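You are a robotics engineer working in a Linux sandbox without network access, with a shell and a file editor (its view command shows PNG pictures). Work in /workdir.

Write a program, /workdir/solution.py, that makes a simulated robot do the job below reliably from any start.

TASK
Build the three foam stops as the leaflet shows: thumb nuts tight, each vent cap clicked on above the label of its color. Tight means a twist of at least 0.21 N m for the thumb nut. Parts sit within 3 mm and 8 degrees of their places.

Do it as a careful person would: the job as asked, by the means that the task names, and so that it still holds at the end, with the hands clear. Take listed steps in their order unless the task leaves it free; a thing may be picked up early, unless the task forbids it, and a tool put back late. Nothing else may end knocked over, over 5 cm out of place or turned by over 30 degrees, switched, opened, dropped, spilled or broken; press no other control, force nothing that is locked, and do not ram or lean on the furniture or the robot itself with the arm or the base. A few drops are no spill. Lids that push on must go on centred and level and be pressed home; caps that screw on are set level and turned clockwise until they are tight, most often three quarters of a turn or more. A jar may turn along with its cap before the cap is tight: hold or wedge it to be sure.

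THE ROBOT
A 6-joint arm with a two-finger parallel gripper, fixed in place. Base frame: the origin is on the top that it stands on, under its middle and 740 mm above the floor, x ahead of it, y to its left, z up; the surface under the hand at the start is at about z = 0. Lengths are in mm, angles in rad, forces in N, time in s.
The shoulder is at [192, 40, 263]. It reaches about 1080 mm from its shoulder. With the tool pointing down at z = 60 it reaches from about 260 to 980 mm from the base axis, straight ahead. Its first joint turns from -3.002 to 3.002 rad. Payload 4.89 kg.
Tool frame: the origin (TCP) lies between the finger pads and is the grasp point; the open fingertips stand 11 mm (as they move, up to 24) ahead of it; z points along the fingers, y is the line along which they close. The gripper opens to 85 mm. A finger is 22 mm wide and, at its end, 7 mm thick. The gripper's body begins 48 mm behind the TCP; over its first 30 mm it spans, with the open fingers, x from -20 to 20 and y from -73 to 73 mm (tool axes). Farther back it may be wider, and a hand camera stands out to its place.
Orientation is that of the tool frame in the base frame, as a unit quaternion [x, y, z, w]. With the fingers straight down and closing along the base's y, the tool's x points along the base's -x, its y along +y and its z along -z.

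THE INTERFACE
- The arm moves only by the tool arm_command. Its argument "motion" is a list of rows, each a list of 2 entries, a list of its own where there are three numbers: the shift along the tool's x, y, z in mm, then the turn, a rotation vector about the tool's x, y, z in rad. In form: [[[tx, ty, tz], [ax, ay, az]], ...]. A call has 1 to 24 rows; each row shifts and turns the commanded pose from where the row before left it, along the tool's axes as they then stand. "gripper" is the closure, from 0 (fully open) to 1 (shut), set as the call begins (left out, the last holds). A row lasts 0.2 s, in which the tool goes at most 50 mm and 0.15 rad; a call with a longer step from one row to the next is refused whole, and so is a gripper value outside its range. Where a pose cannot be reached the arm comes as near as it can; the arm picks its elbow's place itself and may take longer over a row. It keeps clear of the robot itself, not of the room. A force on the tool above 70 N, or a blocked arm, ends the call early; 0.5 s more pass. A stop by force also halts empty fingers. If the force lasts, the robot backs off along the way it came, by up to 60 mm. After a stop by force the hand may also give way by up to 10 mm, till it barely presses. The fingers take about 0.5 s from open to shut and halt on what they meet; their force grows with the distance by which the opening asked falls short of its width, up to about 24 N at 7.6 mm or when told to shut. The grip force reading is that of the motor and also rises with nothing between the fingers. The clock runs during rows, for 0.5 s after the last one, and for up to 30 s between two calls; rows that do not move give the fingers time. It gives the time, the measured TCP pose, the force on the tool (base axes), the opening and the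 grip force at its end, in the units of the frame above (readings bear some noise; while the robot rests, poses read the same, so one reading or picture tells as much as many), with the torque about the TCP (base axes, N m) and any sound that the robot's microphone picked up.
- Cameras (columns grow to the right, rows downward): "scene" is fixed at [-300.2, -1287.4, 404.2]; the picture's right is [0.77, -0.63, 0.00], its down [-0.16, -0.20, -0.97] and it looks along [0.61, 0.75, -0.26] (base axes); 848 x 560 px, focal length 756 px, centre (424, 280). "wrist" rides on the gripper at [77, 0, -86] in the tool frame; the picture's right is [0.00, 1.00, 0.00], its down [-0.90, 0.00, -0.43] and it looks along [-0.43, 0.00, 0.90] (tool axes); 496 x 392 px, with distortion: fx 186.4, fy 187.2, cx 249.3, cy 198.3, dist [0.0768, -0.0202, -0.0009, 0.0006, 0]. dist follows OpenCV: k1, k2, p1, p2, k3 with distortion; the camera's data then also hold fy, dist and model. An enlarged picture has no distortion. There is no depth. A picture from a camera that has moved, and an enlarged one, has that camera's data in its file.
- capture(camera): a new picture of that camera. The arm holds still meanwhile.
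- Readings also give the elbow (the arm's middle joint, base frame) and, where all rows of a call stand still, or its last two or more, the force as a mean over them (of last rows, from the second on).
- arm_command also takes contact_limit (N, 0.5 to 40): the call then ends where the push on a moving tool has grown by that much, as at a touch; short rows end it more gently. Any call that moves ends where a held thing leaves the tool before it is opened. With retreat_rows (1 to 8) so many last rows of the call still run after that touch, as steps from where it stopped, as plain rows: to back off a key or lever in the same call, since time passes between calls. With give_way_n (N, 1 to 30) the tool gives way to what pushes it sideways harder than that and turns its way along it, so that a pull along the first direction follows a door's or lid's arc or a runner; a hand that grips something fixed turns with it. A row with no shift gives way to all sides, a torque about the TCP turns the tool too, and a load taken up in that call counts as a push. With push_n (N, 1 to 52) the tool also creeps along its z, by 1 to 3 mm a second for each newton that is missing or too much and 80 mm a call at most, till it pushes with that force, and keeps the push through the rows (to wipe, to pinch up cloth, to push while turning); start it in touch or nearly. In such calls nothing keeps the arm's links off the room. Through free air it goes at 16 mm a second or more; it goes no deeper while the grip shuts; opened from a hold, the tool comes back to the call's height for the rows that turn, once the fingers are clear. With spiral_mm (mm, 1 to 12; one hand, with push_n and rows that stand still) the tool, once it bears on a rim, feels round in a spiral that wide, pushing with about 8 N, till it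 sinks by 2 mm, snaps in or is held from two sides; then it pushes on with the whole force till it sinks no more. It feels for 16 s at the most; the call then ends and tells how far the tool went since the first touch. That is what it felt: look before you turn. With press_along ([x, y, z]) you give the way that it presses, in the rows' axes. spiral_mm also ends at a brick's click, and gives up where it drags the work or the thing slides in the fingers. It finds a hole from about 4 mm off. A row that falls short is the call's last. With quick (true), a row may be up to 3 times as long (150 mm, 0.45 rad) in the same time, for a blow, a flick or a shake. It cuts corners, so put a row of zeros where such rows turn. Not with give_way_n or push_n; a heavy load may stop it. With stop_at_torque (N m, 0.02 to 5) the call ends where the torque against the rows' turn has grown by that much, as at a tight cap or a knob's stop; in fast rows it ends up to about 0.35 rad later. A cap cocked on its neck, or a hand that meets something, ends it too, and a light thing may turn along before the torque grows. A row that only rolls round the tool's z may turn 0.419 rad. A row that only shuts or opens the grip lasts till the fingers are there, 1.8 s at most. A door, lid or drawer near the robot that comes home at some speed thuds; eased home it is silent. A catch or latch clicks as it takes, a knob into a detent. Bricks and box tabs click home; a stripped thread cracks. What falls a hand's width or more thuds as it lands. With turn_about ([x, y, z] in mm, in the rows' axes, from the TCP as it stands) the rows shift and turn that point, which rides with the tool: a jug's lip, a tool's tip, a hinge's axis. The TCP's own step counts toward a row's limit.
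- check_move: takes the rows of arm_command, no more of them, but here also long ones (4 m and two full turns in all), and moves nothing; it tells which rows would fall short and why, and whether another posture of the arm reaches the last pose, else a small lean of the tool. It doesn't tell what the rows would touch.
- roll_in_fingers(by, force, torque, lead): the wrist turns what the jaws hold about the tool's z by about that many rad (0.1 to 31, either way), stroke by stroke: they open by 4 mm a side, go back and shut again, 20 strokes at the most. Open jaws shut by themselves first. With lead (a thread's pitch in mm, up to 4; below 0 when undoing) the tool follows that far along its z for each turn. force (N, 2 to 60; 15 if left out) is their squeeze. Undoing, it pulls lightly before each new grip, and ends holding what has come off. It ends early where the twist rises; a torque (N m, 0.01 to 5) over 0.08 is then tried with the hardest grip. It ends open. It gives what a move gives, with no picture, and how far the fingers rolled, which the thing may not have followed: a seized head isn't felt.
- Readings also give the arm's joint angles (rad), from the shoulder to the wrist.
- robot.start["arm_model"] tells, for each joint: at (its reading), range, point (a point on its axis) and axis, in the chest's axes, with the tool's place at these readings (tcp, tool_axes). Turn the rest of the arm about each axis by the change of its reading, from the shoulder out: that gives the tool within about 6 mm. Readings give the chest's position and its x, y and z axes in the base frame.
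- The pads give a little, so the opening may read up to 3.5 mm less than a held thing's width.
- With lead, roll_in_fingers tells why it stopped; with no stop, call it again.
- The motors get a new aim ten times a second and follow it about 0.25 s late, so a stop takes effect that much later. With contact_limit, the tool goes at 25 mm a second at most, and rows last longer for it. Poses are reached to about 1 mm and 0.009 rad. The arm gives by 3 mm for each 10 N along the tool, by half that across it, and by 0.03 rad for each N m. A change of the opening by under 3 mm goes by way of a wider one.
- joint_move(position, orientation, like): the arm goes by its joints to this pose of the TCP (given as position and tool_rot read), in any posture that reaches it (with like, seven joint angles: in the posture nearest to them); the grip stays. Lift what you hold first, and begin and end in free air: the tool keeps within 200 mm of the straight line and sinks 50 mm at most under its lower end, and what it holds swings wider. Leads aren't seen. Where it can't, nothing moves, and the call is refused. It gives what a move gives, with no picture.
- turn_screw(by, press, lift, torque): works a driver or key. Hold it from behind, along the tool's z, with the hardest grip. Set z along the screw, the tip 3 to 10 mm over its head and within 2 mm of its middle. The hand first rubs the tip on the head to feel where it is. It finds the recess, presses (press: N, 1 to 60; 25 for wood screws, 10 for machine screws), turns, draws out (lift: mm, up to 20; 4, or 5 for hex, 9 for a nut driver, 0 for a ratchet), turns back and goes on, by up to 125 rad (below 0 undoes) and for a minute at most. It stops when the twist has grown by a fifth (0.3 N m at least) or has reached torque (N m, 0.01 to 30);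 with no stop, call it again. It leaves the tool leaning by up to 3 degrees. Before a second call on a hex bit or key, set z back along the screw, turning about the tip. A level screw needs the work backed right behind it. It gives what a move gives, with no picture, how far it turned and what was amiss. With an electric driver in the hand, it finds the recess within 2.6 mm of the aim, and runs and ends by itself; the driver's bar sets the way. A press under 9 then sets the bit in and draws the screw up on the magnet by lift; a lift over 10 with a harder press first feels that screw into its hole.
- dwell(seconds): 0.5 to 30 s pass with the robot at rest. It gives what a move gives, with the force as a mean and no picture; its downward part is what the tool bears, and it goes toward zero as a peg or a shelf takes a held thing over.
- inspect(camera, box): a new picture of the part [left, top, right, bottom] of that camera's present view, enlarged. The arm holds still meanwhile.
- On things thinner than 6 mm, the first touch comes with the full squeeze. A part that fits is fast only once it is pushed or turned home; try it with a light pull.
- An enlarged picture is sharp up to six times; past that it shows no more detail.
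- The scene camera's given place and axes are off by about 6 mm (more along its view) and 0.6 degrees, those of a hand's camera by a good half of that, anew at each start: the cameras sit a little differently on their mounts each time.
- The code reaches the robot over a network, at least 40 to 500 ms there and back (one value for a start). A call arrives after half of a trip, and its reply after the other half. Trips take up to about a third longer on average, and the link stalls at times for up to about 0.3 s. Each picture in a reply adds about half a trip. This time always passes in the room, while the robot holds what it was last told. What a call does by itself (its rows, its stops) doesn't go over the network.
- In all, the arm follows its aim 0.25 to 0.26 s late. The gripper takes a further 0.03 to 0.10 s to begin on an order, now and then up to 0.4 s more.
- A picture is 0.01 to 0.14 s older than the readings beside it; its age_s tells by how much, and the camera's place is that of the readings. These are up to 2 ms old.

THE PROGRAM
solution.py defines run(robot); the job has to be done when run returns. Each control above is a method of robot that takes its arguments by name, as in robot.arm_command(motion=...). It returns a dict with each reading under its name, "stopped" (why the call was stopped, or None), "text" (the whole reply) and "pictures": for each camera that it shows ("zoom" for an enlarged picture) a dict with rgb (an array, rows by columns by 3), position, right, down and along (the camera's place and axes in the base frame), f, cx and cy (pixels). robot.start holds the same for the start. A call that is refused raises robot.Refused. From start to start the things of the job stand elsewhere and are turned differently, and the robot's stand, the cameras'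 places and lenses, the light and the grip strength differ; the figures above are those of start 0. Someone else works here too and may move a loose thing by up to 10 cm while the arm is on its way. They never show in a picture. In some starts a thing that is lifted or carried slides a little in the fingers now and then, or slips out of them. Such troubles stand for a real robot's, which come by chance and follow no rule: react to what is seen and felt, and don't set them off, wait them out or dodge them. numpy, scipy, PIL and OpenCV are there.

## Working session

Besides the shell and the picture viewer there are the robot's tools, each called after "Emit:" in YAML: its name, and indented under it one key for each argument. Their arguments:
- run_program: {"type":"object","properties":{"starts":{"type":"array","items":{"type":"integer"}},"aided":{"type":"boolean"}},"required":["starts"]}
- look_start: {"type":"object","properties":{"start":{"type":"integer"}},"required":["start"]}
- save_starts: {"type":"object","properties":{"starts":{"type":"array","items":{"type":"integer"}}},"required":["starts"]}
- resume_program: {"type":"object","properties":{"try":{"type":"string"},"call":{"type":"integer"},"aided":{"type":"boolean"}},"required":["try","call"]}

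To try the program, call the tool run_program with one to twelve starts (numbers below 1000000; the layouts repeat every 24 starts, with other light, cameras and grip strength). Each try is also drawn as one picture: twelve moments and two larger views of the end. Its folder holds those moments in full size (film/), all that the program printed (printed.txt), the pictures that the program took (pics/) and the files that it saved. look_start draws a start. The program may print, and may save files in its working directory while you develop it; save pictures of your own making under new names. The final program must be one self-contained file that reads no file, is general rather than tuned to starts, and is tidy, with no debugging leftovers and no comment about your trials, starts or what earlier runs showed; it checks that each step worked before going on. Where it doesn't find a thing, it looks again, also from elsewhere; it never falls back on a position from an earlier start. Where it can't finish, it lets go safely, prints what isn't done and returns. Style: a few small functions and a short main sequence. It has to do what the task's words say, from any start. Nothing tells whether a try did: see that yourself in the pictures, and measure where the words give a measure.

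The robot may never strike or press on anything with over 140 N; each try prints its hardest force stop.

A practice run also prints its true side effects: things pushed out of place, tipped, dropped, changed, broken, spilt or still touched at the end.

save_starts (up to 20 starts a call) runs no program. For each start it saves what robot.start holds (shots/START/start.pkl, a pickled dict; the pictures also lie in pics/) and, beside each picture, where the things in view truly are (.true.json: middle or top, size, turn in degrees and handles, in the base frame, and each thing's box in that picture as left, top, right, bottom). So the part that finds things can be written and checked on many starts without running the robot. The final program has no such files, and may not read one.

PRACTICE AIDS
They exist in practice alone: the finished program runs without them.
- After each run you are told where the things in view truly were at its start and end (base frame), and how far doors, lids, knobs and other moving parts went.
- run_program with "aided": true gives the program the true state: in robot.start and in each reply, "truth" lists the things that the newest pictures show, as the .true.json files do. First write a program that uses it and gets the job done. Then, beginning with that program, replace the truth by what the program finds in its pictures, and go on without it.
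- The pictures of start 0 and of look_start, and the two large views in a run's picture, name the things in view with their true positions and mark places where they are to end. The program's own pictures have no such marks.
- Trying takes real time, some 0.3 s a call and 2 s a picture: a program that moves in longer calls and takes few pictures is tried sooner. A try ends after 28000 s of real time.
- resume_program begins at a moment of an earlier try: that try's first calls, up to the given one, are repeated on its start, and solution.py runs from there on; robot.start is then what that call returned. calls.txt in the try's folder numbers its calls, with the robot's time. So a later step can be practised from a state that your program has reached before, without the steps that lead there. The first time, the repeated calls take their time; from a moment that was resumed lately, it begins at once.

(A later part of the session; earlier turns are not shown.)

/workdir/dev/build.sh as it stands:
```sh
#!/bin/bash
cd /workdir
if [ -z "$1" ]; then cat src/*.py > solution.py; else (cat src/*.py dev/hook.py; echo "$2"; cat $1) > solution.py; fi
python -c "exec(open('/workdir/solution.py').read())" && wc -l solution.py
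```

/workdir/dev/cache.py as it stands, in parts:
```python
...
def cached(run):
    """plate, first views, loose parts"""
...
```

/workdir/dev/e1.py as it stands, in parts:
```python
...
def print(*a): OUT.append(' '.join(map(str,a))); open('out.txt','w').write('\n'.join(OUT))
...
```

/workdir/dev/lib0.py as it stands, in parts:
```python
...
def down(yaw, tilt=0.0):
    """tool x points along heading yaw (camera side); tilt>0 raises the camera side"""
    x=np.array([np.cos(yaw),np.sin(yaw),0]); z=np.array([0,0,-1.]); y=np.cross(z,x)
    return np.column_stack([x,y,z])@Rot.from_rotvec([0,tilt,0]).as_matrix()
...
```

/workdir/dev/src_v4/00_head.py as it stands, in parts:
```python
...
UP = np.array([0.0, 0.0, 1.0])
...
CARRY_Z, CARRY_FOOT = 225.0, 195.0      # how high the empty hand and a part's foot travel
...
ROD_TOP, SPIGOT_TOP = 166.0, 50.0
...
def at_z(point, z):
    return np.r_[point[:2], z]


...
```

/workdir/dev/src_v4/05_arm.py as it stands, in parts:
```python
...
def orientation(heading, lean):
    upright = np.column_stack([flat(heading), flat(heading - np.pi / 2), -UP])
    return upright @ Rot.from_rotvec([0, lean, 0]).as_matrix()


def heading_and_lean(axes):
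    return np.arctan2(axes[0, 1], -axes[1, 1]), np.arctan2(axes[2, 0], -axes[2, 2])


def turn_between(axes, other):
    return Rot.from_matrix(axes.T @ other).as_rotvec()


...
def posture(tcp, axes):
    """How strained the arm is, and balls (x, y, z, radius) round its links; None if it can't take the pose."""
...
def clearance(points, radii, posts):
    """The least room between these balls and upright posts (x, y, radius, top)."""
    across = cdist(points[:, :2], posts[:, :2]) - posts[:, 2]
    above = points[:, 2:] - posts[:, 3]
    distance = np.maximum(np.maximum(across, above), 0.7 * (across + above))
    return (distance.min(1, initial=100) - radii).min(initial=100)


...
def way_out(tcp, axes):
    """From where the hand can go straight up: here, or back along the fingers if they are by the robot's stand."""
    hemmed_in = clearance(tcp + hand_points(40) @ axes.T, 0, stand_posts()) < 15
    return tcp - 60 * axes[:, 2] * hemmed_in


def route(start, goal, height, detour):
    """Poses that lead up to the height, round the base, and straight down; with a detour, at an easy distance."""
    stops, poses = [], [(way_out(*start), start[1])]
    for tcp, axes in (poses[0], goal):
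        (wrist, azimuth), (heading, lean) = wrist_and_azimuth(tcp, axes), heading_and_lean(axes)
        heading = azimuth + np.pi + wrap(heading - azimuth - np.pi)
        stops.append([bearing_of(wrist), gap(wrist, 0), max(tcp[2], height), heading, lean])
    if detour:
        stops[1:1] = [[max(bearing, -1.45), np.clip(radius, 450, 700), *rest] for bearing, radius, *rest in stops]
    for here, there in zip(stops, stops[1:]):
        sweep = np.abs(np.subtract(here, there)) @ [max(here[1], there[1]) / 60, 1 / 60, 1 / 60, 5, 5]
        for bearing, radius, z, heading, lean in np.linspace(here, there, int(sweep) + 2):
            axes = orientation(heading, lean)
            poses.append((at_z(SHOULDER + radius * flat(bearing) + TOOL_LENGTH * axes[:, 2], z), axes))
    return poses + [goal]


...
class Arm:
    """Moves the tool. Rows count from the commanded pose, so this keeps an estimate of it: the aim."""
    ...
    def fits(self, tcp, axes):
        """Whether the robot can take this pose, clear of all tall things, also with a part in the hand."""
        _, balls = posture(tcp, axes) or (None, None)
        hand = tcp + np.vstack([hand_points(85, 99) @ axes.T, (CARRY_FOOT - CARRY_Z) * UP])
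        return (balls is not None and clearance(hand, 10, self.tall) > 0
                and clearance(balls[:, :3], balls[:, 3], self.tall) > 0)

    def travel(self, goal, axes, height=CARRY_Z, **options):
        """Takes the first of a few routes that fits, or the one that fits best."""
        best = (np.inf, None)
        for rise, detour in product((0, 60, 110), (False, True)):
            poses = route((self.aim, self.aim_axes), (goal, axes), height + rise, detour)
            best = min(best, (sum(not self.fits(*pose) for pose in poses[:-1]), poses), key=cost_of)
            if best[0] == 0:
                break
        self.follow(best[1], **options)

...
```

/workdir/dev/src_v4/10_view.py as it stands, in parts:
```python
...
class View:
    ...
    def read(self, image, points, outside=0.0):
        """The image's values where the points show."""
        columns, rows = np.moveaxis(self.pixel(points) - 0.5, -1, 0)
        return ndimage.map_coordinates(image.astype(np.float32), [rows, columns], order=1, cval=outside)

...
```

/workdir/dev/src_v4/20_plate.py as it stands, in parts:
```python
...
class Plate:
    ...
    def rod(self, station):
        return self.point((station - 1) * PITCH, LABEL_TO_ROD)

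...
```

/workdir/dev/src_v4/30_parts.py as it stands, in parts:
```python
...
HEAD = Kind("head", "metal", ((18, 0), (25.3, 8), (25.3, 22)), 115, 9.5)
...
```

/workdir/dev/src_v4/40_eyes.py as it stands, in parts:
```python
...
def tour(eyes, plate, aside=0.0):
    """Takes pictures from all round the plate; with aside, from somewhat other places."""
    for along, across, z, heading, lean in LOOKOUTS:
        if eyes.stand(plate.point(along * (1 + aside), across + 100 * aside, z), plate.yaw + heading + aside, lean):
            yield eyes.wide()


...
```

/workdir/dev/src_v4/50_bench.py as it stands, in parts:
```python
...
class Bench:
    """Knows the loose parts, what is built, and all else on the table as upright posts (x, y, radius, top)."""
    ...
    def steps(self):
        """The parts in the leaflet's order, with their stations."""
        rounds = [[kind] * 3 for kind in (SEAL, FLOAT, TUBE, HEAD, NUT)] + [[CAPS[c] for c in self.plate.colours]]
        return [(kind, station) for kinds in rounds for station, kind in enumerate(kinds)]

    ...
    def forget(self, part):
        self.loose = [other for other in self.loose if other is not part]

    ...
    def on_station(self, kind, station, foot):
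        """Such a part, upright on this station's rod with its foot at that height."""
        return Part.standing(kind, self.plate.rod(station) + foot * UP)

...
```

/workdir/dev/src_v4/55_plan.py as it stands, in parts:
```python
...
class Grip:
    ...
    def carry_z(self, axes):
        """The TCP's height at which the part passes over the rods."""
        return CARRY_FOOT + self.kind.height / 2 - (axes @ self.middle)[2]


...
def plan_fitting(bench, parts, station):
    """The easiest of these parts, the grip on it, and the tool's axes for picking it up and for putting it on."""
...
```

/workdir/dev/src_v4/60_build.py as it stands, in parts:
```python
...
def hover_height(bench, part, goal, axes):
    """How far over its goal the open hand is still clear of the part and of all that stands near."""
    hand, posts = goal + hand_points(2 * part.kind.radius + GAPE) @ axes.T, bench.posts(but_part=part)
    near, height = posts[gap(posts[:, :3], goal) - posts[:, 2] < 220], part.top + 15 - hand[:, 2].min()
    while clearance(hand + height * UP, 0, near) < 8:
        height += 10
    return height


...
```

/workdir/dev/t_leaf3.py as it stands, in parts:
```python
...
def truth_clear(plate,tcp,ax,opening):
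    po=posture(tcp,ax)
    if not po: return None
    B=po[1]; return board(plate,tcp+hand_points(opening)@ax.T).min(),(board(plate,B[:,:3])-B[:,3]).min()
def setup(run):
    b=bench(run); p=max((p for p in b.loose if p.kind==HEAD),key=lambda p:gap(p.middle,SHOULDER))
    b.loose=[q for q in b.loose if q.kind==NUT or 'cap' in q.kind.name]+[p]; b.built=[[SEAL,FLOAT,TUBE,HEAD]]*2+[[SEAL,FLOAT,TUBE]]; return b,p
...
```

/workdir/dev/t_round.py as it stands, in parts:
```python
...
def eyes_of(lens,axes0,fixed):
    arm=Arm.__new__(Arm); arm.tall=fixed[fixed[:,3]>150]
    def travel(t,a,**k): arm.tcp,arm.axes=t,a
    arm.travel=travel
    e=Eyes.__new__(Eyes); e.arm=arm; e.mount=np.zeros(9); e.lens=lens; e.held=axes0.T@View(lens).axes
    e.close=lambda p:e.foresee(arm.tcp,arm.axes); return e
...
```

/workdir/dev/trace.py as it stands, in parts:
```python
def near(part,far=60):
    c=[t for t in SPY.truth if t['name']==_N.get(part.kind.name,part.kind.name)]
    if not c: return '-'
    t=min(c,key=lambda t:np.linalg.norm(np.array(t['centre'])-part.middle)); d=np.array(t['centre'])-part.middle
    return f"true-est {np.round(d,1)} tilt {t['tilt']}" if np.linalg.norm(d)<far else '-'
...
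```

```bash
cd /workdir && cat > dev/t_route.py <<'E'
import sys; sys.path.insert(0,'dev')
from t_leaf3 import *
def judge(b,start,poses,op):
    fine=[]
    for (a,A_),(c,C) in zip([start]+poses,poses):
        n=int(np.linalg.norm(c-a)/15)+1
        fine+=[(a+(c-a)*t,A_@Rot.from_rotvec(t*turn_between(A_,C)).as_matrix()) for t in np.arange(1,n+1)/n]
    C=[(truth_clear(b.plate,*p,op),p[0][2]) for p in fine]
    hi=[c for c,z in C if c and z>150]
    return f"unreach {sum(c is None for c,z in C)} hand {min(c[0] for c in hi):.0f} links {min(c[1] for c in hi):.0f} top {max(z for c,z in C):.0f} n {len(poses)}"
def moves(b,p,failed=()):
    b.failed_axes=list(failed); part,g,pa,pu=plan_fitting(b,[p],2); goal=p.middle-pa@g.middle
    hov=goal+(hover_height(b,p,goal,pa)+25)*UP; over=b.on_station(HEAD,2,ROD_TOP+6).middle-pu@g.middle
    last=list(tour(b.eyes,b.plate)); look=(b.arm.tcp,b.arm.axes)
    return pa,[('from rod ',(b.plate.rod(1)+225*UP,orientation(b.plate.yaw+np.pi,0.)),(hov,pa),CARRY_Z),('from look',look,(hov,pa),CARRY_Z),('carry    ',(goal,pa),(over,pu),g.carry_z(pu))]
if __name__=='__main__':
  for run in sys.argv[1:]:
    b,p=setup(run); b.eyes.wide=lambda:None; failed=[]
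    for k in range(2):
        pa,M=moves(b,p,failed); failed+=[pa]*3; print(run,np.degrees(heading_and_lean(pa)).round(),'hover z',M[0][2][0][2].round())
        for tag,s,g,h in M:
            arm=b.arm; arm.aim,arm.aim_axes=s; got=[]; arm.follow=lambda poses,**k:got.append(poses); t=time.process_time(); Arm.travel(arm,*g,height=h); t=time.process_time()-t
            print('   ',tag,judge(b,s,got[0],66.6),'cpu %.2f'%t)
E
python dev/t_route.py 029_start349 029_start355 029_start403
```

```text
029_start349 [90. 40.] hover z 232.0
    from rod  unreach 0 hand 6 links 103 top 232 n 22 cpu 0.10
    from look unreach 0 hand 14 links 103 top 319 n 31 cpu 0.12
    carry     unreach 3 hand 1 links 72 top 287 n 23 cpu 0.08
029_start349 [75. 29.] hover z 272.0
    from rod  unreach 2 hand 15 links 106 top 272 n 24 cpu 0.10
    from look unreach 2 hand 24 links 112 top 319 n 29 cpu 0.11
    carry     unreach 4 hand -12 links 50 top 288 n 24 cpu 0.08
029_start355 [38. 34.] hover z 262.0
    from rod  unreach 4 hand 18 links 109 top 285 n 23 cpu 0.10
    from look unreach 2 hand 30 links 104 top 319 n 30 cpu 0.11
    carry     unreach 4 hand 2 links 54 top 288 n 24 cpu 0.09
029_start355 [23. 29.] hover z 292.0
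    from rod  unreach 3 hand 18 links 102 top 292 n 26 cpu 0.10
    from look unreach 3 hand 41 links 113 top 319 n 28 cpu 0.11
    carry     unreach 4 hand -6 links 36 top 288 n 21 cpu 0.09
029_start403 [38. 34.] hover z 262.0
    from rod  unreach 4 hand 18 links 109 top 285 n 23 cpu 0.10
    from look unreach 2 hand 30 links 103 top 319 n 30 cpu 0.12
    carry     unreach 4 hand 1 links 51 top 288 n 24 cpu 0.09
029_start403 [23. 29.] hover z 292.0
    from rod  unreach 3 hand 18 links 102 top 292 n 26 cpu 0.10
    from look unreach 3 hand 41 links 113 top 319 n 28 cpu 0.11
    carry     unreach 3 hand -10 links 33 top 288 n 25 cpu 0.10
```

```bash
cd /workdir && cat dev/ed.py && python - <<'E'
import sys; sys.path.insert(0,'dev')
def sub(f,a,b):
    s=open(f).read(); assert s.count(a)==1,(a,s.count(a)); open(f,'w').write(s.replace(a,b))
f='src/05_arm.py'
sub(f,'''    """Poses that lead up to the height, round the base, and straight down; with a detour, at an easy distance."""
''','''    """Poses that lead up to the height, round the base, and straight down.

    With a detour they go round at an easy distance, which they join and leave that angle aside from the two ends.
    """
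''')
sub(f,'''    if detour:
        stops[1:1] = [[max(bearing, -1.45), np.clip(radius, 450, 700), *rest] for bearing, radius, *rest in stops]
''','''    if detour is not None:
        stops[1:1] = [[max(bearing + detour, -1.45), np.clip(radius, 450, 700), *rest]
                      for bearing, radius, *rest in stops]
''')
sub(f,'''product((0, 60, 110), (False, True))''','''product((0, 60, 110), (None, 0, -0.25, 0.25))''')
f='src/60_build.py'
sub(f,'''    """How far over its goal the open hand is still clear of the part and of all that stands near."""''','''    """How far over its goal the open hand is clear of the part and, reach allowing, of all that stands near."""''')
sub(f,'''    while clearance(hand + height * UP, 0, near) < 8:''','''    while clearance(hand + height * UP, 0, near) < 8 and posture(goal + (height + 35) * UP, axes):''')
E
cat >> dev/t_route.py <<'E'
            print('        ',' '.join(f"{r}/{d}:{sum(not posture(*p) for p in P)}+{sum(bool(posture(*p)) and not arm.fits(*p) for p in P)}" for r,d in product((0,60,110),(None,0,-.25,.25)) for P in [route(s,g,h+r,d)[:-1]]))
E
python dev/t_route.py 029_start349 029_start355
```

```text
def sub(p,*pairs):
    p='/workdir/src/'+p; s=open(p).read()
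    for a,b in pairs:
        assert s.count(a)==1,(p,a,s.count(a))
        s=s.replace(a,b)
    open(p,'w').write(s)
def between(p,a,b):
    s=open('/workdir/src/'+p).read(); i=s.index(a); return s[i:s.index(b,i)]
029_start349 [90. 40.] hover z 232.0
    from rod  unreach 0 hand 6 links 103 top 232 n 22 cpu 0.23
         0/None:0+1 0/0:0+1 0/-0.25:0+1 0/0.25:0+14 60/None:1+0 60/0:1+0 60/-0.25:1+0 60/0.25:1+10 110/None:2+0 110/0:1+0 110/-0.25:1+0 110/0.25:1+0
    from look unreach 0 hand 14 links 103 top 319 n 31 cpu 0.25
         0/None:0+1 0/0:0+1 0/-0.25:0+1 0/0.25:0+12 60/None:1+0 60/0:1+0 60/-0.25:1+0 60/0.25:1+9 110/None:1+0 110/0:1+0 110/-0.25:1+0 110/0.25:1+0
    carry     unreach 0 hand 0 links 71 top 227 n 30 cpu 0.19
         0/None:0+3 0/0:0+3 0/-0.25:0+2 0/0.25:0+16 60/None:2+1 60/0:1+1 60/-0.25:1+1 60/0.25:1+13 110/None:13+1 110/0:1+1 110/-0.25:1+1 110/0.25:1+1
029_start349 [75. 29.] hover z 242.0
    from rod  unreach 0 hand 12 links 87 top 242 n 33 cpu 0.23
         0/None:0+2 0/0:0+2 0/-0.25:0+1 0/0.25:0+14 60/None:1+0 60/0:1+0 60/-0.25:1+0 60/0.25:1+10 110/None:2+0 110/0:1+0 110/-0.25:1+0 110/0.25:1+0
    from look unreach 0 hand 12 links 87 top 319 n 29 cpu 0.24
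         0/None:0+1 0/0:0+2 0/-0.25:0+1 0/0.25:0+11 60/None:1+0 60/0:1+0 60/-0.25:1+0 60/0.25:1+10 110/None:1+0 110/0:1+0 110/-0.25:1+0 110/0.25:1+0
    carry     unreach 4 hand -12 links 50 top 288 n 24 cpu 0.20
         0/None:0+4 0/0:0+3 0/-0.25:0+3 0/0.25:0+17 60/None:2+1 60/0:1+1 60/-0.25:1+1 60/0.25:1+13 110/None:5+1 110/0:1+1 110/-0.25:1+1 110/0.25:1+1
029_start355 [38. 34.] hover z 222.0
    from rod  unreach 0 hand 8 links 78 top 225 n 32 cpu 0.22
         0/None:0+3 0/0:0+3 0/-0.25:0+1 0/0.25:0+14 60/None:1+0 60/0:1+0 60/-0.25:1+0 60/0.25:1+11 110/None:2+0 110/0:1+0 110/-0.25:1+0 110/0.25:1+0
    from look unreach 0 hand 8 links 78 top 319 n 31 cpu 0.25
         0/None:0+1 0/0:0+3 0/-0.25:0+1 0/0.25:0+12 60/None:1+0 60/0:1+0 60/-0.25:1+0 60/0.25:1+10 110/None:2+0 110/0:1+0 110/-0.25:1+0 110/0.25:1+0
    carry     unreach 0 hand 1 links 53 top 228 n 31 cpu 0.21
         0/None:0+4 0/0:0+4 0/-0.25:0+2 0/0.25:0+17 60/None:2+1 60/0:1+1 60/-0.25:1+1 60/0.25:1+14 110/None:4+1 110/0:1+1 110/-0.25:1+1 110/0.25:1+1
029_start355 [23. 29.] hover z 252.0
    from rod  unreach 0 hand 9 links 73 top 252 n 34 cpu 0.22
         0/None:0+3 0/0:0+3 0/-0.25:0+1 0/0.25:0+14 60/None:1+1 60/0:1+0 60/-0.25:1+0 60/0.25:1+11 110/None:2+0 110/0:1+0 110/-0.25:1+0 110/0.25:1+0
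    from look unreach 0 hand 9 links 73 top 319 n 29 cpu 0.23
         0/None:0+1 0/0:0+3 0/-0.25:0+1 0/0.25:0+11 60/None:1+0 60/0:1+0 60/-0.25:1+0 60/0.25:1+10 110/None:1+0 110/0:1+0 110/-0.25:1+0 110/0.25:1+0
    carry     unreach 4 hand -6 links 36 top 288 n 21 cpu 0.20
         0/None:0+5 0/0:0+4 0/-0.25:0+3 0/0.25:0+18 60/None:1+1 60/0:1+1 60/-0.25:1+1 60/0.25:1+13 110/None:3+1 110/0:1+1 110/-0.25:1+1 110/0.25:1+1
```

```bash
cd /workdir && python - <<'E'
import sys; sys.path.insert(0,'dev')
from ed import sub
sub('05_arm.py',('''        """Takes the first of a few routes that fits, or the one that fits best."""
''','''        """Takes the first of a few routes that fits, or the best: rather a tight pose than one out of reach."""
'''),('''            best = min(best, (sum(not self.fits(*pose) for pose in poses[:-1]), poses), key=cost_of)
''','''            misfit = sum(1 if posture(*pose) else 3 for pose in poses[:-1] if not self.fits(*pose))
            best = min(best, (misfit, poses), key=cost_of)
'''))
E
cat > dev/t_route2.py <<'E'
import sys; sys.path.insert(0,'dev')
from t_route import *
def old_route(arm,s,g,h):
    best=(np.inf,None)
    for r,d in product((0,60,110),(None,0)):
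        P=route(s,g,h+r,d); best=min(best,(sum(not arm.fits(*p) for p in P[:-1]),P),key=cost_of)
        if best[0]==0: break
    return best[1]
runs={}
for f in sorted(glob.glob('dev/cache/0*.pkl')): r=os.path.basename(f)[:-4]; runs[int(r.split('start')[1])%24]=r
for lay in sorted(runs)[int(sys.argv[1])::2]:
    run=runs[lay]; plate,W,L=cached(run); e=A(); e.arm=A(); b=Bench(e,plate,W)
    b.eyes=eyes_of(st0['pictures']['wrist'],Rot.from_quat(st0['tool_rot']).as_matrix(),b.fixed); arm=b.arm=b.eyes.arm; b.eyes.wide=lambda:None
    arm.aim=None; N=[0,0]; tag=['tour']
    def travel(goal,axes,height=CARRY_Z,**k):
        if arm.aim is not None:
            s=(arm.aim,arm.aim_axes); got=[]; arm.follow=lambda poses,**k:got.append(poses); Arm.travel(arm,goal,axes,height); P=got[0]; O=old_route(arm,s,(goal,axes),height)
            cnt=lambda P:f"{sum(not posture(*p) for p in P[:-1])}+{sum(bool(posture(*p)) and not arm.fits(*p) for p in P[:-1])}"
            N[0]+=1; ch=len(P)!=len(O) or any(abs(p[0]-o[0]).max()>1e-6 for p,o in zip(P,O)); N[1]+=ch
            if ch or cnt(P)!='0+0': print('   ',lay,tag[0],'changed' if ch else 'same','old',cnt(O),'new',cnt(P),judge(b,s,P,85),flush=True)
        arm.tcp,arm.axes=arm.aim,arm.aim_axes=goal,axes
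    arm.travel=travel
    list(tour(b.eyes,plate)); list(tour(b.eyes,plate,0.3))
    for kind,st in b.steps():
        parts=[p for p in b.loose if p.kind==kind]; pl=parts and plan_fitting(b,parts,st)
        if not pl: print('   ',lay,'no plan',kind.name); continue
        p,g,pa,pu=pl; goal=p.middle-pa@g.middle; w=way_out(goal,pa); tag[0]='to '+kind.name
        travel(w+(hover_height(b,p,w,pa)+25)*UP,pa); arm.aim=goal; b.forget(p); tag[0]='carry '+kind.name
        travel(b.on_station(kind,st,ROD_TOP+6).middle-pu@g.middle,pu,g.carry_z(pu)); arm.aim=at_z(arm.aim,225); b.built[st].append(kind)
    print(lay,run,N,flush=True)
E
(timeout 570 python dev/t_route2.py 0 > /tmp/s0.txt 2>&1 & timeout 570 python dev/t_route2.py 1 > /tmp/s1.txt 2>&1; wait); cat /tmp/s0.txt /tmp/s1.txt | cut -c1-150
```

```text
0 019_start48 [65, 0]
2 019_start26 [67, 0]
4 019_start52 [67, 0]
6 019_start30 [67, 0]
8 018_start32 [67, 0]
    10 tour changed old 1+0 new 0+0 unreach 0 hand 426 links 489 top 319 n 18
    10 tour same old 1+0 new 1+0 unreach 2 hand 333 links 397 top 344 n 30
    10 tour same old 2+0 new 2+0 unreach 2 hand 286 links 352 top 344 n 26
10 018_start34 [67, 1]
12 020_start12 [67, 0]
14 020_start14 [67, 0]
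16 020_start16 [67, 0]
18 021_start18 [67, 0]
20 021_start20 [65, 0]
23 021_start23 [67, 0]
1 018_start25 [65, 0]
3 018_start27 [67, 0]
5 019_start53 [67, 0]
7 018_start31 [67, 0]
9 019_start57 [67, 0]
11 016_start11 [67, 0]
    13 to head same old 0+1 new 0+1 unreach 0 hand 5 links 103 top 232 n 23
    13 carry head changed old 1+1 new 0+2 unreach 0 hand -2 links 71 top 227 n 30
13 029_start349 [67, 1]
    15 no plan head
15 020_start15 [65, 0]
17 020_start17 [67, 0]
    19 to head changed old 1+0 new 0+1 unreach 0 hand 2 links 77 top 225 n 33
    19 carry head changed old 1+1 new 0+2 unreach 0 hand -4 links 51 top 228 n 31
19 029_start403 [67, 2]
21 021_start21 [67, 0]
```

```bash
cd /workdir && rm -f runs/029_start{379,403}/log.pkl; df -h . | tail -1; dev/build.sh dev/trace.py "DROPS={};STRIP=0"
```

```text
/dev/vda        252G  3.5G   78G   5% /
1483 solution.py
```

Emit:
run_program:
  starts: [355,379,403,349,373,351,356,358]
  aided: true

```text
start 355: the program ran to its end; ended at 1142 s after 603 calls; force stops 0; side effects: none; picture: runs/030_start355/film.png
truly, at the start (base frame, mm): chamber seal middle [894.0, -250.0, 18.0], turned -41.0 degrees; float middle [479.0, 96.0, 18.0], turned -146.0 degrees; sight tube middle [423.0, 156.0, 40.0], turned -70.0 degrees; chamber head middle [585.0, -544.0, 11.0], turned -43.0 degrees; chamber seal middle [946.0, -297.0, 18.0], turned -41.0 degrees; float middle [598.0, 61.0, 18.0], turned 144.0 degrees; sight tube middle [648.0, -81.0, 40.0], turned -62.0 degrees; chamber head middle [755.0, -219.0, 11.0], turned 18.0 degrees; chamber seal middle [999.0, -343.0, 18.0], turned -41.0 degrees; float middle [516.0, 6.0, 18.0], turned 153.0 degrees; sight tube middle [316.0, -64.0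, 40.0], turned 17.0 degrees; chamber head middle [1056.0, -126.0, 11.0], turned -82.0 degrees; thumb nut middle [749.0, -402.0, 7.0], turned 140.0 degrees; orange vent cap middle [453.0, -355.0, 10.0], turned 38.0 degrees; thumb nut middle [717.0, -336.0, 7.0], turned 128.0 degrees; green vent cap middle [594.0, -17.0, 10.0], turned -119.0 degrees
truly, at the end (base frame, mm): chamber seal middle [500.0, -139.0, 40.0], turned -123.0 degrees; float middle [499.0, -139.0, 68.0], turned -117.0 degrees; sight tube middle [499.0, -140.0, 83.0], turned -108.0 degrees; chamber head middle [569.0, -208.0, 126.0], turned -27.0 degrees; chamber seal middle [569.0, -209.0, 40.0], turned -123.0 degrees; float middle [638.0, -278.0, 68.0], turned 167.0 degrees; sight tube middle [639.0, -278.0, 83.0], turned -77.0 degrees; chamber head middle [500.0, -139.0, 126.0], turned 10.0 degrees; chamber seal middle [638.0, -277.0, 40.0], turned 109.0 degrees; float middle [569.0, -209.0, 68.0], turned -169.0 degrees; sight tube middle [570.0, -208.0, 83.0], turned 25.0 degrees; chamber head middle [639.0, -278.0, 126.0], turned 23.0 degrees; thumb nut middle [569.0, -208.0, 143.0], turned 106.0 degrees; orange vent cap middle [500.0, -139.0, 166.0], turned 64.0 degrees; thumb nut middle [500.0, -139.0, 143.0], turned 123.0 degrees; green vent cap middle [569.0, -208.0, 166.0], turned -143.0 degrees
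The three foam stops are built.

start 379: the program ran to its end; ended at 1212 s after 616 calls; force stops 0; side effects: none; picture: runs/030_start379/film.png
truly, at the start (base frame, mm): chamber seal middle [894.0, -250.0, 18.0], turned -41.0 degrees; float middle [479.0, 96.0, 18.0], turned -146.0 degrees; sight tube middle [423.0, 156.0, 40.0], turned -70.0 degrees; chamber head middle [585.0, -544.0, 11.0], turned -43.0 degrees; chamber seal middle [946.0, -297.0, 18.0], turned -41.0 degrees; float middle [598.0, 61.0, 18.0], turned 144.0 degrees; sight tube middle [648.0, -81.0, 40.0], turned -62.0 degrees; chamber head middle [755.0, -219.0, 11.0], turned 18.0 degrees; chamber seal middle [999.0, -343.0, 18.0], turned -41.0 degrees; float middle [516.0, 6.0, 18.0], turned 153.0 degrees; sight tube middle [316.0, -64.0, 40.0], turned 17.0 degrees; chamber head middle [1056.0, -126.0, 11.0], turned -82.0 degrees; thumb nut middle [749.0, -402.0, 7.0], turned 140.0 degrees; orange vent cap middle [453.0, -355.0, 10.0], turned 38.0 degrees; thumb nut middle [717.0, -336.0, 7.0], turned 128.0 degrees; green vent cap middle [594.0, -17.0, 10.0], turned -119.0 degrees
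truly, at the end (base frame, mm): chamber seal middle [500.0, -140.0, 40.0], turned -123.0 degrees; float middle [500.0, -139.0, 68.0], turned -117.0 degrees; sight tube middle [500.0, -139.0, 83.0], turned -116.0 degrees; chamber head middle [570.0, -208.0, 126.0], turned -27.0 degrees; chamber seal middle [570.0, -208.0, 40.0], turned -124.0 degrees; float middle [639.0, -278.0, 68.0], turned 167.0 degrees; sight tube middle [638.0, -278.0, 83.0], turned -77.0 degrees; chamber head middle [500.0, -139.0, 126.0], turned 10.0 degrees; chamber seal middle [639.0, -278.0, 40.0], turned 109.0 degrees; float middle [569.0, -208.0, 68.0], turned -168.0 degrees; sight tube middle [570.0, -208.0, 83.0], turned 21.0 degrees; chamber head middle [638.0, -277.0, 126.0], turned 28.0 degrees; thumb nut middle [569.0, -208.0, 143.0], turned 99.0 degrees; orange vent cap middle [500.0, -139.0, 166.0], turned 62.0 degrees; thumb nut middle [500.0, -139.0, 143.0], turned 119.0 degrees; green vent cap middle [569.0, -208.0, 166.0], turned -143.0 degrees
sight tube, foam stop 1: it did not go all the way on
The three foam stops are built.

start 403: the program ran to its end; ended at 1618 s after 822 calls; force stops 0; side effects: none; picture: runs/030_start403/film.png
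truly, at the start (base frame, mm): chamber seal middle [894.0, -250.0, 18.0], turned -41.0 degrees; float middle [479.0, 96.0, 18.0], turned -146.0 degrees; sight tube middle [423.0, 156.0, 40.0], turned -70.0 degrees; chamber head middle [585.0, -544.0, 11.0], turned -43.0 degrees; chamber seal middle [946.0, -297.0, 18.0], turned -41.0 degrees; float middle [598.0, 61.0, 18.0], turned 144.0 degrees; sight tube middle [648.0, -81.0, 40.0], turned -62.0 degrees; chamber head middle [755.0, -219.0, 11.0], turned 18.0 degrees; chamber seal middle [999.0, -343.0, 18.0], turned -41.0 degrees; float middle [516.0, 6.0, 18.0], turned 153.0 degrees; sight tube middle [316.0, -64.0, 40.0], turned 17.0 degrees; chamber head middle [1056.0, -126.0, 11.0], turned -82.0 degrees; thumb nut middle [749.0, -402.0, 7.0], turned 140.0 degrees; orange vent cap middle [453.0, -355.0, 10.0], turned 38.0 degrees; thumb nut middle [717.0, -336.0, 7.0], turned 128.0 degrees; green vent cap middle [594.0, -17.0, 10.0], turned -119.0 degrees
truly, at the end (base frame, mm): chamber seal middle [500.0, -139.0, 40.0], turned -124.0 degrees; float middle [501.0, -140.0, 68.0], turned -118.0 degrees; sight tube middle [500.0, -140.0, 83.0], turned -115.0 degrees; chamber head middle [569.0, -208.0, 126.0], turned -24.0 degrees; chamber seal middle [570.0, -209.0, 40.0], turned -124.0 degrees; float middle [639.0, -278.0, 68.0], turned -164.0 degrees; sight tube middle [639.0, -277.0, 83.0], turned -94.0 degrees; chamber head middle [500.0, -140.0, 126.0], turned 9.0 degrees; chamber seal middle [639.0, -278.0, 40.0], turned 109.0 degrees; float middle [568.0, -209.0, 68.0], turned -169.0 degrees; sight tube middle [569.0, -209.0, 83.0], turned 25.0 degrees; chamber head middle [638.0, -277.0,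 126.0], turned 154.0 degrees; thumb nut middle [569.0, -208.0, 143.0], turned 106.0 degrees; orange vent cap middle [500.0, -139.0, 166.0], turned 63.0 degrees; thumb nut middle [500.0, -139.0, 143.0], turned -98.0 degrees; green vent cap middle [569.0, -208.0, 166.0], turned -142.0 degrees
sight tube, foam stop 3: stopped in row 9: the held thing left the tool
head, foam stop 3: stopped in row 9: the held thing left the tool
thumb nut, foam stop 1: stopped in row 13: the held thing left the tool
The three foam stops are built.

start 349: the program ran to its end; ended at 1382 s after 679 calls; force stops 0; side effects: none; picture: runs/030_start349/film.png
truly, at the start (base frame, mm): chamber seal middle [870.0, 413.0, 18.0], turned -10.0 degrees; float middle [464.0, 316.0, 18.0], turned 100.0 degrees; sight tube middle [501.0, 381.0, 40.0], turned -19.0 degrees; chamber head middle [630.0, 373.0, 11.0], turned -43.0 degrees; chamber seal middle [939.0, 401.0, 18.0], turned -10.0 degrees; float middle [331.0, 361.0, 18.0], turned 176.0 degrees; sight tube middle [395.0, 348.0, 40.0], turned -83.0 degrees; chamber head middle [866.0, 308.0, 11.0], turned 82.0 degrees; chamber seal middle [1008.0, 389.0, 18.0], turned -10.0 degrees; float middle [181.0, 514.0, 18.0], turned -42.0 degrees; sight tube middle [246.0, 127.0, 40.0], turned 87.0 degrees; chamber head middle [866.0, 581.0, 11.0], turned 10.0 degrees; thumb nut middle [755.0, 86.0, 7.0], turned -156.0 degrees; orange vent cap middle [401.0, 170.0, 10.0], turned -171.0 degrees; thumb nut middle [617.0, 112.0, 7.0], turned -8.0 degrees; green vent cap middle [572.0, 288.0, 10.0], turned -16.0 degrees
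truly, at the end (base frame, mm): chamber seal middle [502.0, 205.0, 40.0], turned -99.0 degrees; float middle [698.0, 205.0, 68.0], turned -65.0 degrees; sight tube middle [699.0, 205.0, 83.0], turned -41.0 degrees; chamber head middle [503.0, 205.0, 126.0], turned -58.0 degrees; chamber seal middle [601.0, 205.0, 40.0], turned -106.0 degrees; float middle [601.0, 205.0, 68.0], turned 123.0 degrees; sight tube middle [600.0, 205.0, 83.0], turned -104.0 degrees; chamber head middle [600.0, 206.0, 126.0], turned 75.0 degrees; chamber seal middle [698.0, 205.0, 40.0], turned 141.0 degrees; float middle [502.0, 206.0, 68.0], turned -38.0 degrees; sight tube middle [503.0, 205.0, 83.0], turned 95.0 degrees; chamber head middle [699.0, 205.0, 126.0], turned 108.0 degrees; thumb nut middle [698.0, 205.0, 143.0], turned -171.0 degrees; orange vent cap middle [502.0, 205.0, 166.0], turned -171.0 degrees; thumb nut middle [502.0, 205.0, 143.0], turned -127.0 degrees; green vent cap middle [600.0, 205.0, 166.0], turned -74.0 degrees
sight tube, foam stop 1: it is not where it was
The three foam stops are built.

start 373: the program ran to its end; ended at 1162 s after 692 calls; force stops 0; side effects: none; picture: runs/030_start373/film.png
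truly, at the start (base frame, mm): chamber seal middle [870.0, 413.0, 18.0], turned -10.0 degrees; float middle [464.0, 316.0, 18.0], turned 100.0 degrees; sight tube middle [501.0, 381.0, 40.0], turned -19.0 degrees; chamber head middle [630.0, 373.0, 11.0], turned -43.0 degrees; chamber seal middle [939.0, 401.0, 18.0], turned -10.0 degrees; float middle [331.0, 361.0, 18.0], turned 176.0 degrees; sight tube middle [395.0, 348.0, 40.0], turned -83.0 degrees; chamber head middle [866.0, 308.0, 11.0], turned 82.0 degrees; chamber seal middle [1008.0, 389.0, 18.0], turned -10.0 degrees; float middle [181.0, 514.0, 18.0], turned -42.0 degrees; sight tube middle [246.0, 127.0, 40.0], turned 87.0 degrees; chamber head middle [866.0, 581.0, 11.0], turned 10.0 degrees; thumb nut middle [755.0, 86.0, 7.0], turned -156.0 degrees; orange vent cap middle [401.0, 170.0, 10.0], turned -171.0 degrees; thumb nut middle [617.0, 112.0, 7.0], turned -8.0 degrees; green vent cap middle [572.0, 288.0, 10.0], turned -16.0 degrees
truly, at the end (base frame, mm): chamber seal middle [502.0, 205.0, 40.0], turned -100.0 degrees; float middle [697.0, 205.0, 68.0], turned 80.0 degrees; sight tube middle [698.0, 206.0, 83.0], turned -41.0 degrees; chamber head middle [501.0, 205.0, 126.0], turned -58.0 degrees; chamber seal middle [601.0, 205.0, 40.0], turned -106.0 degrees; float middle [599.0, 205.0, 68.0], turned 131.0 degrees; sight tube middle [502.0, 205.0, 83.0], turned -105.0 degrees; chamber head middle [601.0, 205.0, 126.0], turned 76.0 degrees; chamber seal middle [698.0, 205.0, 40.0], turned 140.0 degrees; float middle [503.0, 205.0, 68.0], turned -42.0 degrees; sight tube middle [600.0, 206.0, 83.0], turned 91.0 degrees; chamber head middle [698.0, 205.0, 126.0], turned 123.0 degrees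; thumb nut middle [698.0, 205.0, 143.0], turned -172.0 degrees; orange vent cap middle [502.0, 205.0, 166.0], turned -169.0 degrees; thumb nut middle [502.0, 205.0, 143.0], turned -125.0 degrees; green vent cap middle [600.0, 205.0, 166.0], turned -75.0 degrees
head, foam stop 3: the fingers met something beside it
The three foam stops are built.

start 351: the program ran to its end; ended at 1176 s after 595 calls; force stops 0; side effects: none; picture: runs/030_start351/film.png
truly, at the start (base frame, mm): chamber seal middle [848.0, -257.0, 18.0], turned -44.0 degrees; float middle [405.0, -299.0, 18.0], turned 96.0 degrees; sight tube middle [604.0, -78.0, 40.0], turned -157.0 degrees; chamber head middle [692.0, -595.0, 11.0], turned -38.0 degrees; chamber seal middle [898.0, -306.0, 18.0], turned -44.0 degrees; float middle [653.0, -217.0, 18.0], turned 1.0 degrees; sight tube middle [297.0, -117.0, 40.0], turned 39.0 degrees; chamber head middle [1058.0, -327.0, 11.0], turned -134.0 degrees; chamber seal middle [949.0, -355.0, 18.0], turned -44.0 degrees; float middle [569.0, -166.0, 18.0], turned -161.0 degrees; sight tube middle [677.0, -127.0, 40.0], turned 85.0 degrees; chamber head middle [849.0, -432.0, 11.0], turned -47.0 degrees; thumb nut middle [472.0, -324.0, 7.0], turned -84.0 degrees; orange vent cap middle [504.0, -376.0, 10.0], turned -24.0 degrees; thumb nut middle [782.0, -230.0, 7.0], turned 127.0 degrees; green vent cap middle [376.0, -169.0, 10.0], turned 156.0 degrees
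truly, at the end (base frame, mm): chamber seal middle [501.0, -209.0, 40.0], turned 68.0 degrees; float middle [501.0, -210.0, 68.0], turned 178.0 degrees; sight tube middle [569.0, -280.0, 83.0], turned 180.0 degrees; chamber head middle [570.0, -279.0, 126.0], turned -31.0 degrees; chamber seal middle [639.0, -348.0, 40.0], turned 28.0 degrees; float middle [639.0, -349.0, 68.0], turned -12.0 degrees; sight tube middle [500.0, -210.0, 83.0], turned 54.0 degrees; chamber head middle [639.0, -348.0, 126.0], turned -150.0 degrees; chamber seal middle [569.0, -280.0, 40.0], turned -134.0 degrees; float middle [570.0, -278.0, 68.0], turned 176.0 degrees; sight tube middle [638.0, -348.0, 83.0], turned 62.0 degrees; chamber head middle [500.0, -209.0, 126.0], turned -55.0 degrees; thumb nut middle [500.0, -210.0, 143.0], turned -179.0 degrees; orange vent cap middle [500.0, -210.0, 166.0], turned -17.0 degrees; thumb nut middle [569.0, -279.0, 143.0], turned 78.0 degrees; green vent cap middle [569.0, -279.0, 166.0], turned 162.0 degrees
The three foam stops are built.

start 356: the program ran to its end; ended at 970 s after 594 calls; force stops 0; side effects: none; picture: runs/030_start356/film.png
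truly, at the start (base frame, mm): chamber seal middle [301.0, -739.0, 18.0], turned -97.0 degrees; float middle [240.0, -269.0, 18.0], turned -86.0 degrees; sight tube middle [388.0, -302.0, 40.0], turned 87.0 degrees; chamber head middle [87.0, -452.0, 11.0], turned 95.0 degrees; chamber seal middle [292.0, -808.0, 18.0], turned -97.0 degrees; float middle [413.0, -476.0, 18.0], turned 166.0 degrees; sight tube middle [29.0, -342.0, 40.0], turned 145.0 degrees; chamber head middle [327.0, -551.0, 11.0], turned 4.0 degrees; chamber seal middle [283.0, -878.0, 18.0], turned -97.0 degrees; float middle [440.0, -143.0, 18.0], turned 146.0 degrees; sight tube middle [426.0, -219.0, 40.0], turned 126.0 degrees; chamber head middle [-42.0, -665.0, 11.0], turned 68.0 degrees; thumb nut middle [147.0, -884.0, 7.0], turned 125.0 degrees; orange vent cap middle [165.0, -197.0, 10.0], turned 114.0 degrees; thumb nut middle [38.0, -621.0, 7.0], turned 32.0 degrees; green vent cap middle [334.0, -340.0, 10.0], turned 177.0 degrees
truly, at the end (base frame, mm): chamber seal middle [204.0, -402.0, 40.0], turned -8.0 degrees; float middle [204.0, -499.0, 68.0], turned -42.0 degrees; sight tube middle [205.0, -500.0, 83.0], turned 57.0 degrees; chamber head middle [205.0, -403.0, 126.0], turned 110.0 degrees; chamber seal middle [206.0, -500.0, 40.0], turned 22.0 degrees; float middle [206.0, -598.0, 68.0], turned -179.0 degrees; sight tube middle [206.0, -598.0, 83.0], turned 115.0 degrees; chamber head middle [205.0, -500.0, 126.0], turned -12.0 degrees; chamber seal middle [205.0, -598.0, 40.0], turned 145.0 degrees; float middle [204.0, -402.0, 68.0], turned 109.0 degrees; sight tube middle [205.0, -402.0, 83.0], turned 89.0 degrees; chamber head middle [205.0, -599.0, 126.0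], turned 90.0 degrees; thumb nut middle [205.0, -598.0, 143.0], turned 93.0 degrees; orange vent cap middle [205.0, -402.0, 166.0], turned 30.0 degrees; thumb nut middle [205.0, -402.0, 143.0], turned 16.0 degrees; green vent cap middle [205.0, -500.0, 166.0], turned 156.0 degrees
The three foam stops are built.

start 358: the program ran to its end; ended at 975 s after 574 calls; force stops 0; side effects: none; picture: runs/030_start358/film.png
truly, at the start (base frame, mm): chamber seal middle [382.0, -817.0, 18.0], turned -87.0 degrees; float middle [354.0, -565.0, 18.0], turned -112.0 degrees; sight tube middle [287.0, -302.0, 40.0], turned -107.0 degrees; chamber head middle [189.0, -924.0, 11.0], turned 158.0 degrees; chamber seal middle [386.0, -887.0, 18.0], turned -87.0 degrees; float middle [115.0, -407.0, 18.0], turned -45.0 degrees; sight tube middle [228.0, -212.0, 40.0], turned 3.0 degrees; chamber head middle [423.0, -514.0, 11.0], turned 117.0 degrees; chamber seal middle [389.0, -957.0, 18.0], turned -87.0 degrees; float middle [447.0, -441.0, 18.0], turned 166.0 degrees; sight tube middle [435.0, -267.0, 40.0], turned -170.0 degrees; chamber head middle [292.0, -783.0, 11.0], turned 131.0 degrees; thumb nut middle [390.0, -664.0, 7.0], turned -57.0 degrees; orange vent cap middle [455.0, -720.0, 10.0], turned -164.0 degrees; thumb nut middle [108.0, -531.0, 7.0], turned -34.0 degrees; green vent cap middle [58.0, -434.0, 10.0], turned -92.0 degrees
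truly, at the end (base frame, mm): chamber seal middle [256.0, -453.0, 40.0], turned -154.0 degrees; float middle [254.0, -648.0, 68.0], turned -119.0 degrees; sight tube middle [255.0, -648.0, 83.0], turned -115.0 degrees; chamber head middle [255.0, -647.0, 126.0], turned -30.0 degrees; chamber seal middle [255.0, -550.0, 40.0], turned -163.0 degrees; float middle [254.0, -452.0, 68.0], turned 29.0 degrees; sight tube middle [254.0, -452.0, 83.0], turned 2.0 degrees; chamber head middle [255.0, -452.0, 126.0], turned 103.0 degrees; chamber seal middle [255.0, -648.0, 40.0], turned 69.0 degrees; float middle [256.0, -550.0, 68.0], turned -128.0 degrees; sight tube middle [254.0, -550.0, 83.0], turned 160.0 degrees; chamber head middle [255.0, -550.0, 126.0], turned 131.0 degrees; thumb nut middle [255.0, -550.0, 143.0], turned -99.0 degrees; orange vent cap middle [255.0, -452.0, 166.0], turned 179.0 degrees; thumb nut middle [255.0, -452.0, 143.0], turned -52.0 degrees; green vent cap middle [255.0, -550.0, 166.0], turned -85.0 degrees
The three foam stops are built.
```

```bash
cd /workdir && dev/build.sh; for s in 355 403 349 373; do echo "=== $s"; awk '/== head 2/{f=1} f' runs/030_start$s/out.txt | awk '/== thumb nut/{exit} 1' | grep -v "   fit" | sed 's/the force on the tool changed.*got//' | cut -c1-170 | head -32; done; echo === 379; awk '/== sight tube 0/{f=1} f' runs/030_start379/out.txt | awk '/== sight tube 1/{exit} 1' | sed 's/the force on the tool changed.*got//' | cut -c1-220 | head -32; python - <<'E'
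import cv2,glob,numpy as np
I=[]
for s in (349,373,355,379,403,351):
    F=sorted(glob.glob(f'/workdir/runs/030_start{s}/film/*.png')); a=cv2.imread(F[0]); b=cv2.imread(F[-1]); im=cv2.addWeighted(a,.5,b,.5,0); cv2.putText(im,str(s),(6,30),0,1,(0,255,255),2); I.append(im)
cv2.imwrite('/workdir/dev/m2.png',np.vstack([np.hstack(I[:3]),np.hstack(I[3:])]))
E
```

```text
1356 solution.py
=== 355
[281 590s] == head 2 [1055.1 -126.7   11.3] [38. 34.] [142.  34.] short 0.00
[289 612s]    held [-0.6 -0.   0.3] opening 50.90
[294 628s]    sink over 2.00 in hand true-est [ 0.7  0.4 -0.3] tilt 0
=== 403
[331 703s] == head 2 [1055.6 -126.4   10.9] [38. 34.] [142.  34.] short 0.00
[338 723s]    held [ 0.1 -0.  -0.4] opening 50.80
[339 726s]    ! arm_command heard: thud|stopped in row 9: the held thing left the tool; the commanded pose is now the measured one [ 0.1  0.2 -0.3]
[339 726s]    SETBACK carry stopped in row 9: the held thing left the tool
[378 816s] survey 16 views 7 of 7 [('head', [1086.0, -172.0, 11.0], [-0.0, -0.0, -1.0])]
[386 848s]    NOTE posture head 3 [1084.2 -171.5   11. ] [  0.   0. -10.] 0.76 true-est [-0.2 -0.5  0. ] tilt 180
[386 848s]    NOTE right head [1084.2 -171.5   11. ] [  0.   0. -10.] [ 4.   0.  13.5] upright at 145.62 [180. -34.] down 55.62
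[391 864s]    held [0.  0.  0.5] opening 50.80
[395 878s]    ! arm_command stopped in row 13:  [ 0.3 -0.2  0.4]
[395 878s]    NOTE letting go true-est [ 0.1 -0.3  0.3] tilt 90
[397 881s]    NOTE set down [ 468.7 -491.1   25.2] [-2.6  9.7  0. ]
[405 900s]    NOTE posture head 3 [ 473.2 -489.7   25.3] [-2.6  9.6 -0. ] 0.74 true-est [-0.2 -0.3  0.7] tilt 90
[405 900s]    NOTE right head [ 473.2 -489.7   25.3] [-2.6  9.6 -0. ] [-2.  0. 16.] upright at 49.89 [105. -40.] down 49.89
[410 913s]    held [ 0.3 -0.   0.8] opening 49.50
[414 924s]    ! arm_command stopped in row 12:  [-0.4  0.1  0.6]
[414 924s]    NOTE letting go true-est [ 0.1  0.6 -0.5] tilt 0
[416 927s]    NOTE set down [ 468.7 -491.1   10.9] [-0.  0. 10.]
[424 946s]    NOTE posture head 3 [ 469.1 -491.7   11. ] [ 0.  0. 10.] 0.87 true-est [-0.1  0.7  0. ] tilt 0
[424 946s] == head 2 [ 469.1 -491.7   11. ] [120.   0.] [142.   0.] short 0.00
[432 962s]    held [-0.4 -0.   0.4] opening 49.30
[435 969s]    sink over 1.72 in hand true-est [-0.4  0.6  0.4] tilt 0
=== 349
[350 789s] == head 2 [865.7 581.6  10.7] [90. 40.] [-172.   40.] short 0.00
[354 801s]    ! arm_command stopped in row 2:  [0.1 0.2 0. ]
[355 802s]    ! arm_command stopped in row 1:  [ 0.2 -0.1  1.2]
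[356 804s]    ! arm_command stopped in row 1:  [ 0.6 -0.2  1.1]
[357 805s]    ! arm_command stopped in row 1:  [ 0.3  0.  -0.8]
[358 806s]    ! arm_command stopped in row 1:  [ 0.  -0.6 -0.2]
[359 808s]    ! arm_command stopped in row 1:  [0.8 0.3 0.1]
[360 810s]    ! arm_command stopped in row 1:  [ 0.5  0.5 -0.5]
[361 811s]    ! arm_command stopped in row 1:  [ 0.1 -0.4  0. ]
[362 812s]    ! arm_command stopped in row 1:  [ 0.4 -0.5  0.2]
[363 814s]    ! arm_command stopped in row 1:  [-0.3  0.2  0.2]
[364 816s]    ! arm_command stopped in row 1:  [ 0.4 -0.5 -0.4]
[365 817s]    ! arm_command stopped in row 1:  [-0.2 -0.1 -0.1]
[366 819s]    ! arm_command stopped in row 1:  [-0.8 -0.1 -0.3]
[367 820s]    ! arm_command stopped in row 1:  [0.8 0.2 0.4]
[368 821s]    ! arm_command stopped in row 1:  [-0.3  0.3 -0.5]
[369 823s]    ! arm_command stopped in row 1:  [ 0.1  0.  -1.1]
[370 824s]    ! arm_command stopped in row 1:  [-0.4  0.2 -0.1]
[375 832s]    held [ 0. -0.  1.] opening 50.00
[381 849s]    sink over 2.00 in hand true-est [0.8 0.1 0.3] tilt 0
=== 373
[293 537s] == head 2 [866.5 583.   10.7] [90. 40.] [-172.   40.] short 0.00
[297 548s]    ! arm_command stopped in row 2:  [ 0.4 -0.6 -0.1]
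[298 549s]    ! arm_command stopped in row 1:  [-0.2 -0.5  0.4]
[299 550s]    ! arm_command stopped in row 1:  [-0.2  0.7 -0.2]
[300 551s]    ! arm_command stopped in row 1:  [-0.5 -0.2 -0.2]
[301 552s]    ! arm_command stopped in row 1:  [ 0.5  0.1 -0.2]
[302 554s]    ! arm_command stopped in row 1:  [-0.8  0.5 -0.2]
[303 555s]    ! arm_command stopped in row 1:  [-0.5  0.6  0.2]
[304 556s]    ! arm_command stopped in row 1:  [-0.3  0.4  0.5]
[305 558s]    ! arm_command stopped in row 1:  [-0.1  0.1  0. ]
[306 559s]    ! arm_command stopped in row 1:  [-0.1  0.  -0.7]
[307 560s]    ! arm_command stopped in row 1:  [ 0.5  0.3 -0.6]
[308 561s]    ! arm_command stopped in row 1:  [-0.1 -0.4  0. ]
[309 562s]    ! arm_command stopped in row 1:  [0.2 0.  0.1]
[310 564s]    ! arm_command stopped in row 1:  [ 0.5 -0.2 -0.5]
[311 565s]    ! arm_command stopped in row 1:  [ 0.1 -1.2  0.1]
[312 566s]    ! arm_command stopped in row 1:  [ 0.4  0.5 -0.1]
[312 566s]    SETBACK pick the fingers met something beside it
[351 652s] survey 16 views 7 of 7 []
[351 652s] == head 2 [865.5 582.6  10.7] [75. 29.] [-172.   29.] short 0.00
[356 668s]    ! arm_command stopped in row 3:  [ 0.8 -0.3  0.1]
[357 669s]    ! arm_command stopped in row 1:  [-0.4  0.1  0.3]
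[358 671s]    ! arm_command stopped in row 1:  [-0.3 -0.3  0.2]
[359 672s]    ! arm_command stopped in row 1:  [-0.3  0.4  0.1]
[361 675s]    held [ 0.3 -0.  -0.2] opening 50.60
[364 684s]    sink over 2.20 in hand true-est [ 1.1 -0.   0.1] tilt 0
=== 379
[225 484s] == sight tube 0 [423.  159.3  40. ] [-172.    0.] [142.   0.] short 0.00
[228 491s]    fit [-0.3 -3.4  0. ] 0.99 true-est [0.3 0.1 0. ] tilt 0
[234 499s]    held [-0.4 -0.   0.4] opening 45.80
[237 510s]    sink over -0.70 in hand true-est [ 0.6 -0.6 -4.3] tilt 0
[238 512s]    ! arm_command stopped in row 1:  [0.  0.1 0.5]
[239 513s]    ! arm_command stopped in row 1:  [-0.4  1.   1. ]
[240 530s]    ! arm_command the tool went since the first touch: [0.4, -4.0, 0.4] [6.3 7.6 7.3]
[240 530s]    push (10,) {'spiral_mm': 4} [ 499.7 -142.1  129.4]
[242 532s]    ! arm_command stopped in row 1:  [3.7 1.7 2.1]
[243 534s]    ! arm_command stopped in row 1:  [3.2 2.3 2.1]
[244 551s]    ! arm_command the tool went since the first touch: [-0.5, 3.7, 0.3] [1.3 0.1 8.3]
[244 551s]    push (10,) {'spiral_mm': 7} [ 498.1 -135.9  129.1]
[246 553s]    ! arm_command stopped in row 1:  [-0.3  0.1  1.6]
[247 555s]    ! arm_command stopped in row 1:  [ 0.2 -0.3  1.9]
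[247 555s]    SETBACK sink it did not go all the way on
[258 579s]    NOTE look_at_rod sight tube True [-0.3 -0.9 -0.5] 0.62 true-est [-0.7 -0.5  0. ] tilt 0
```

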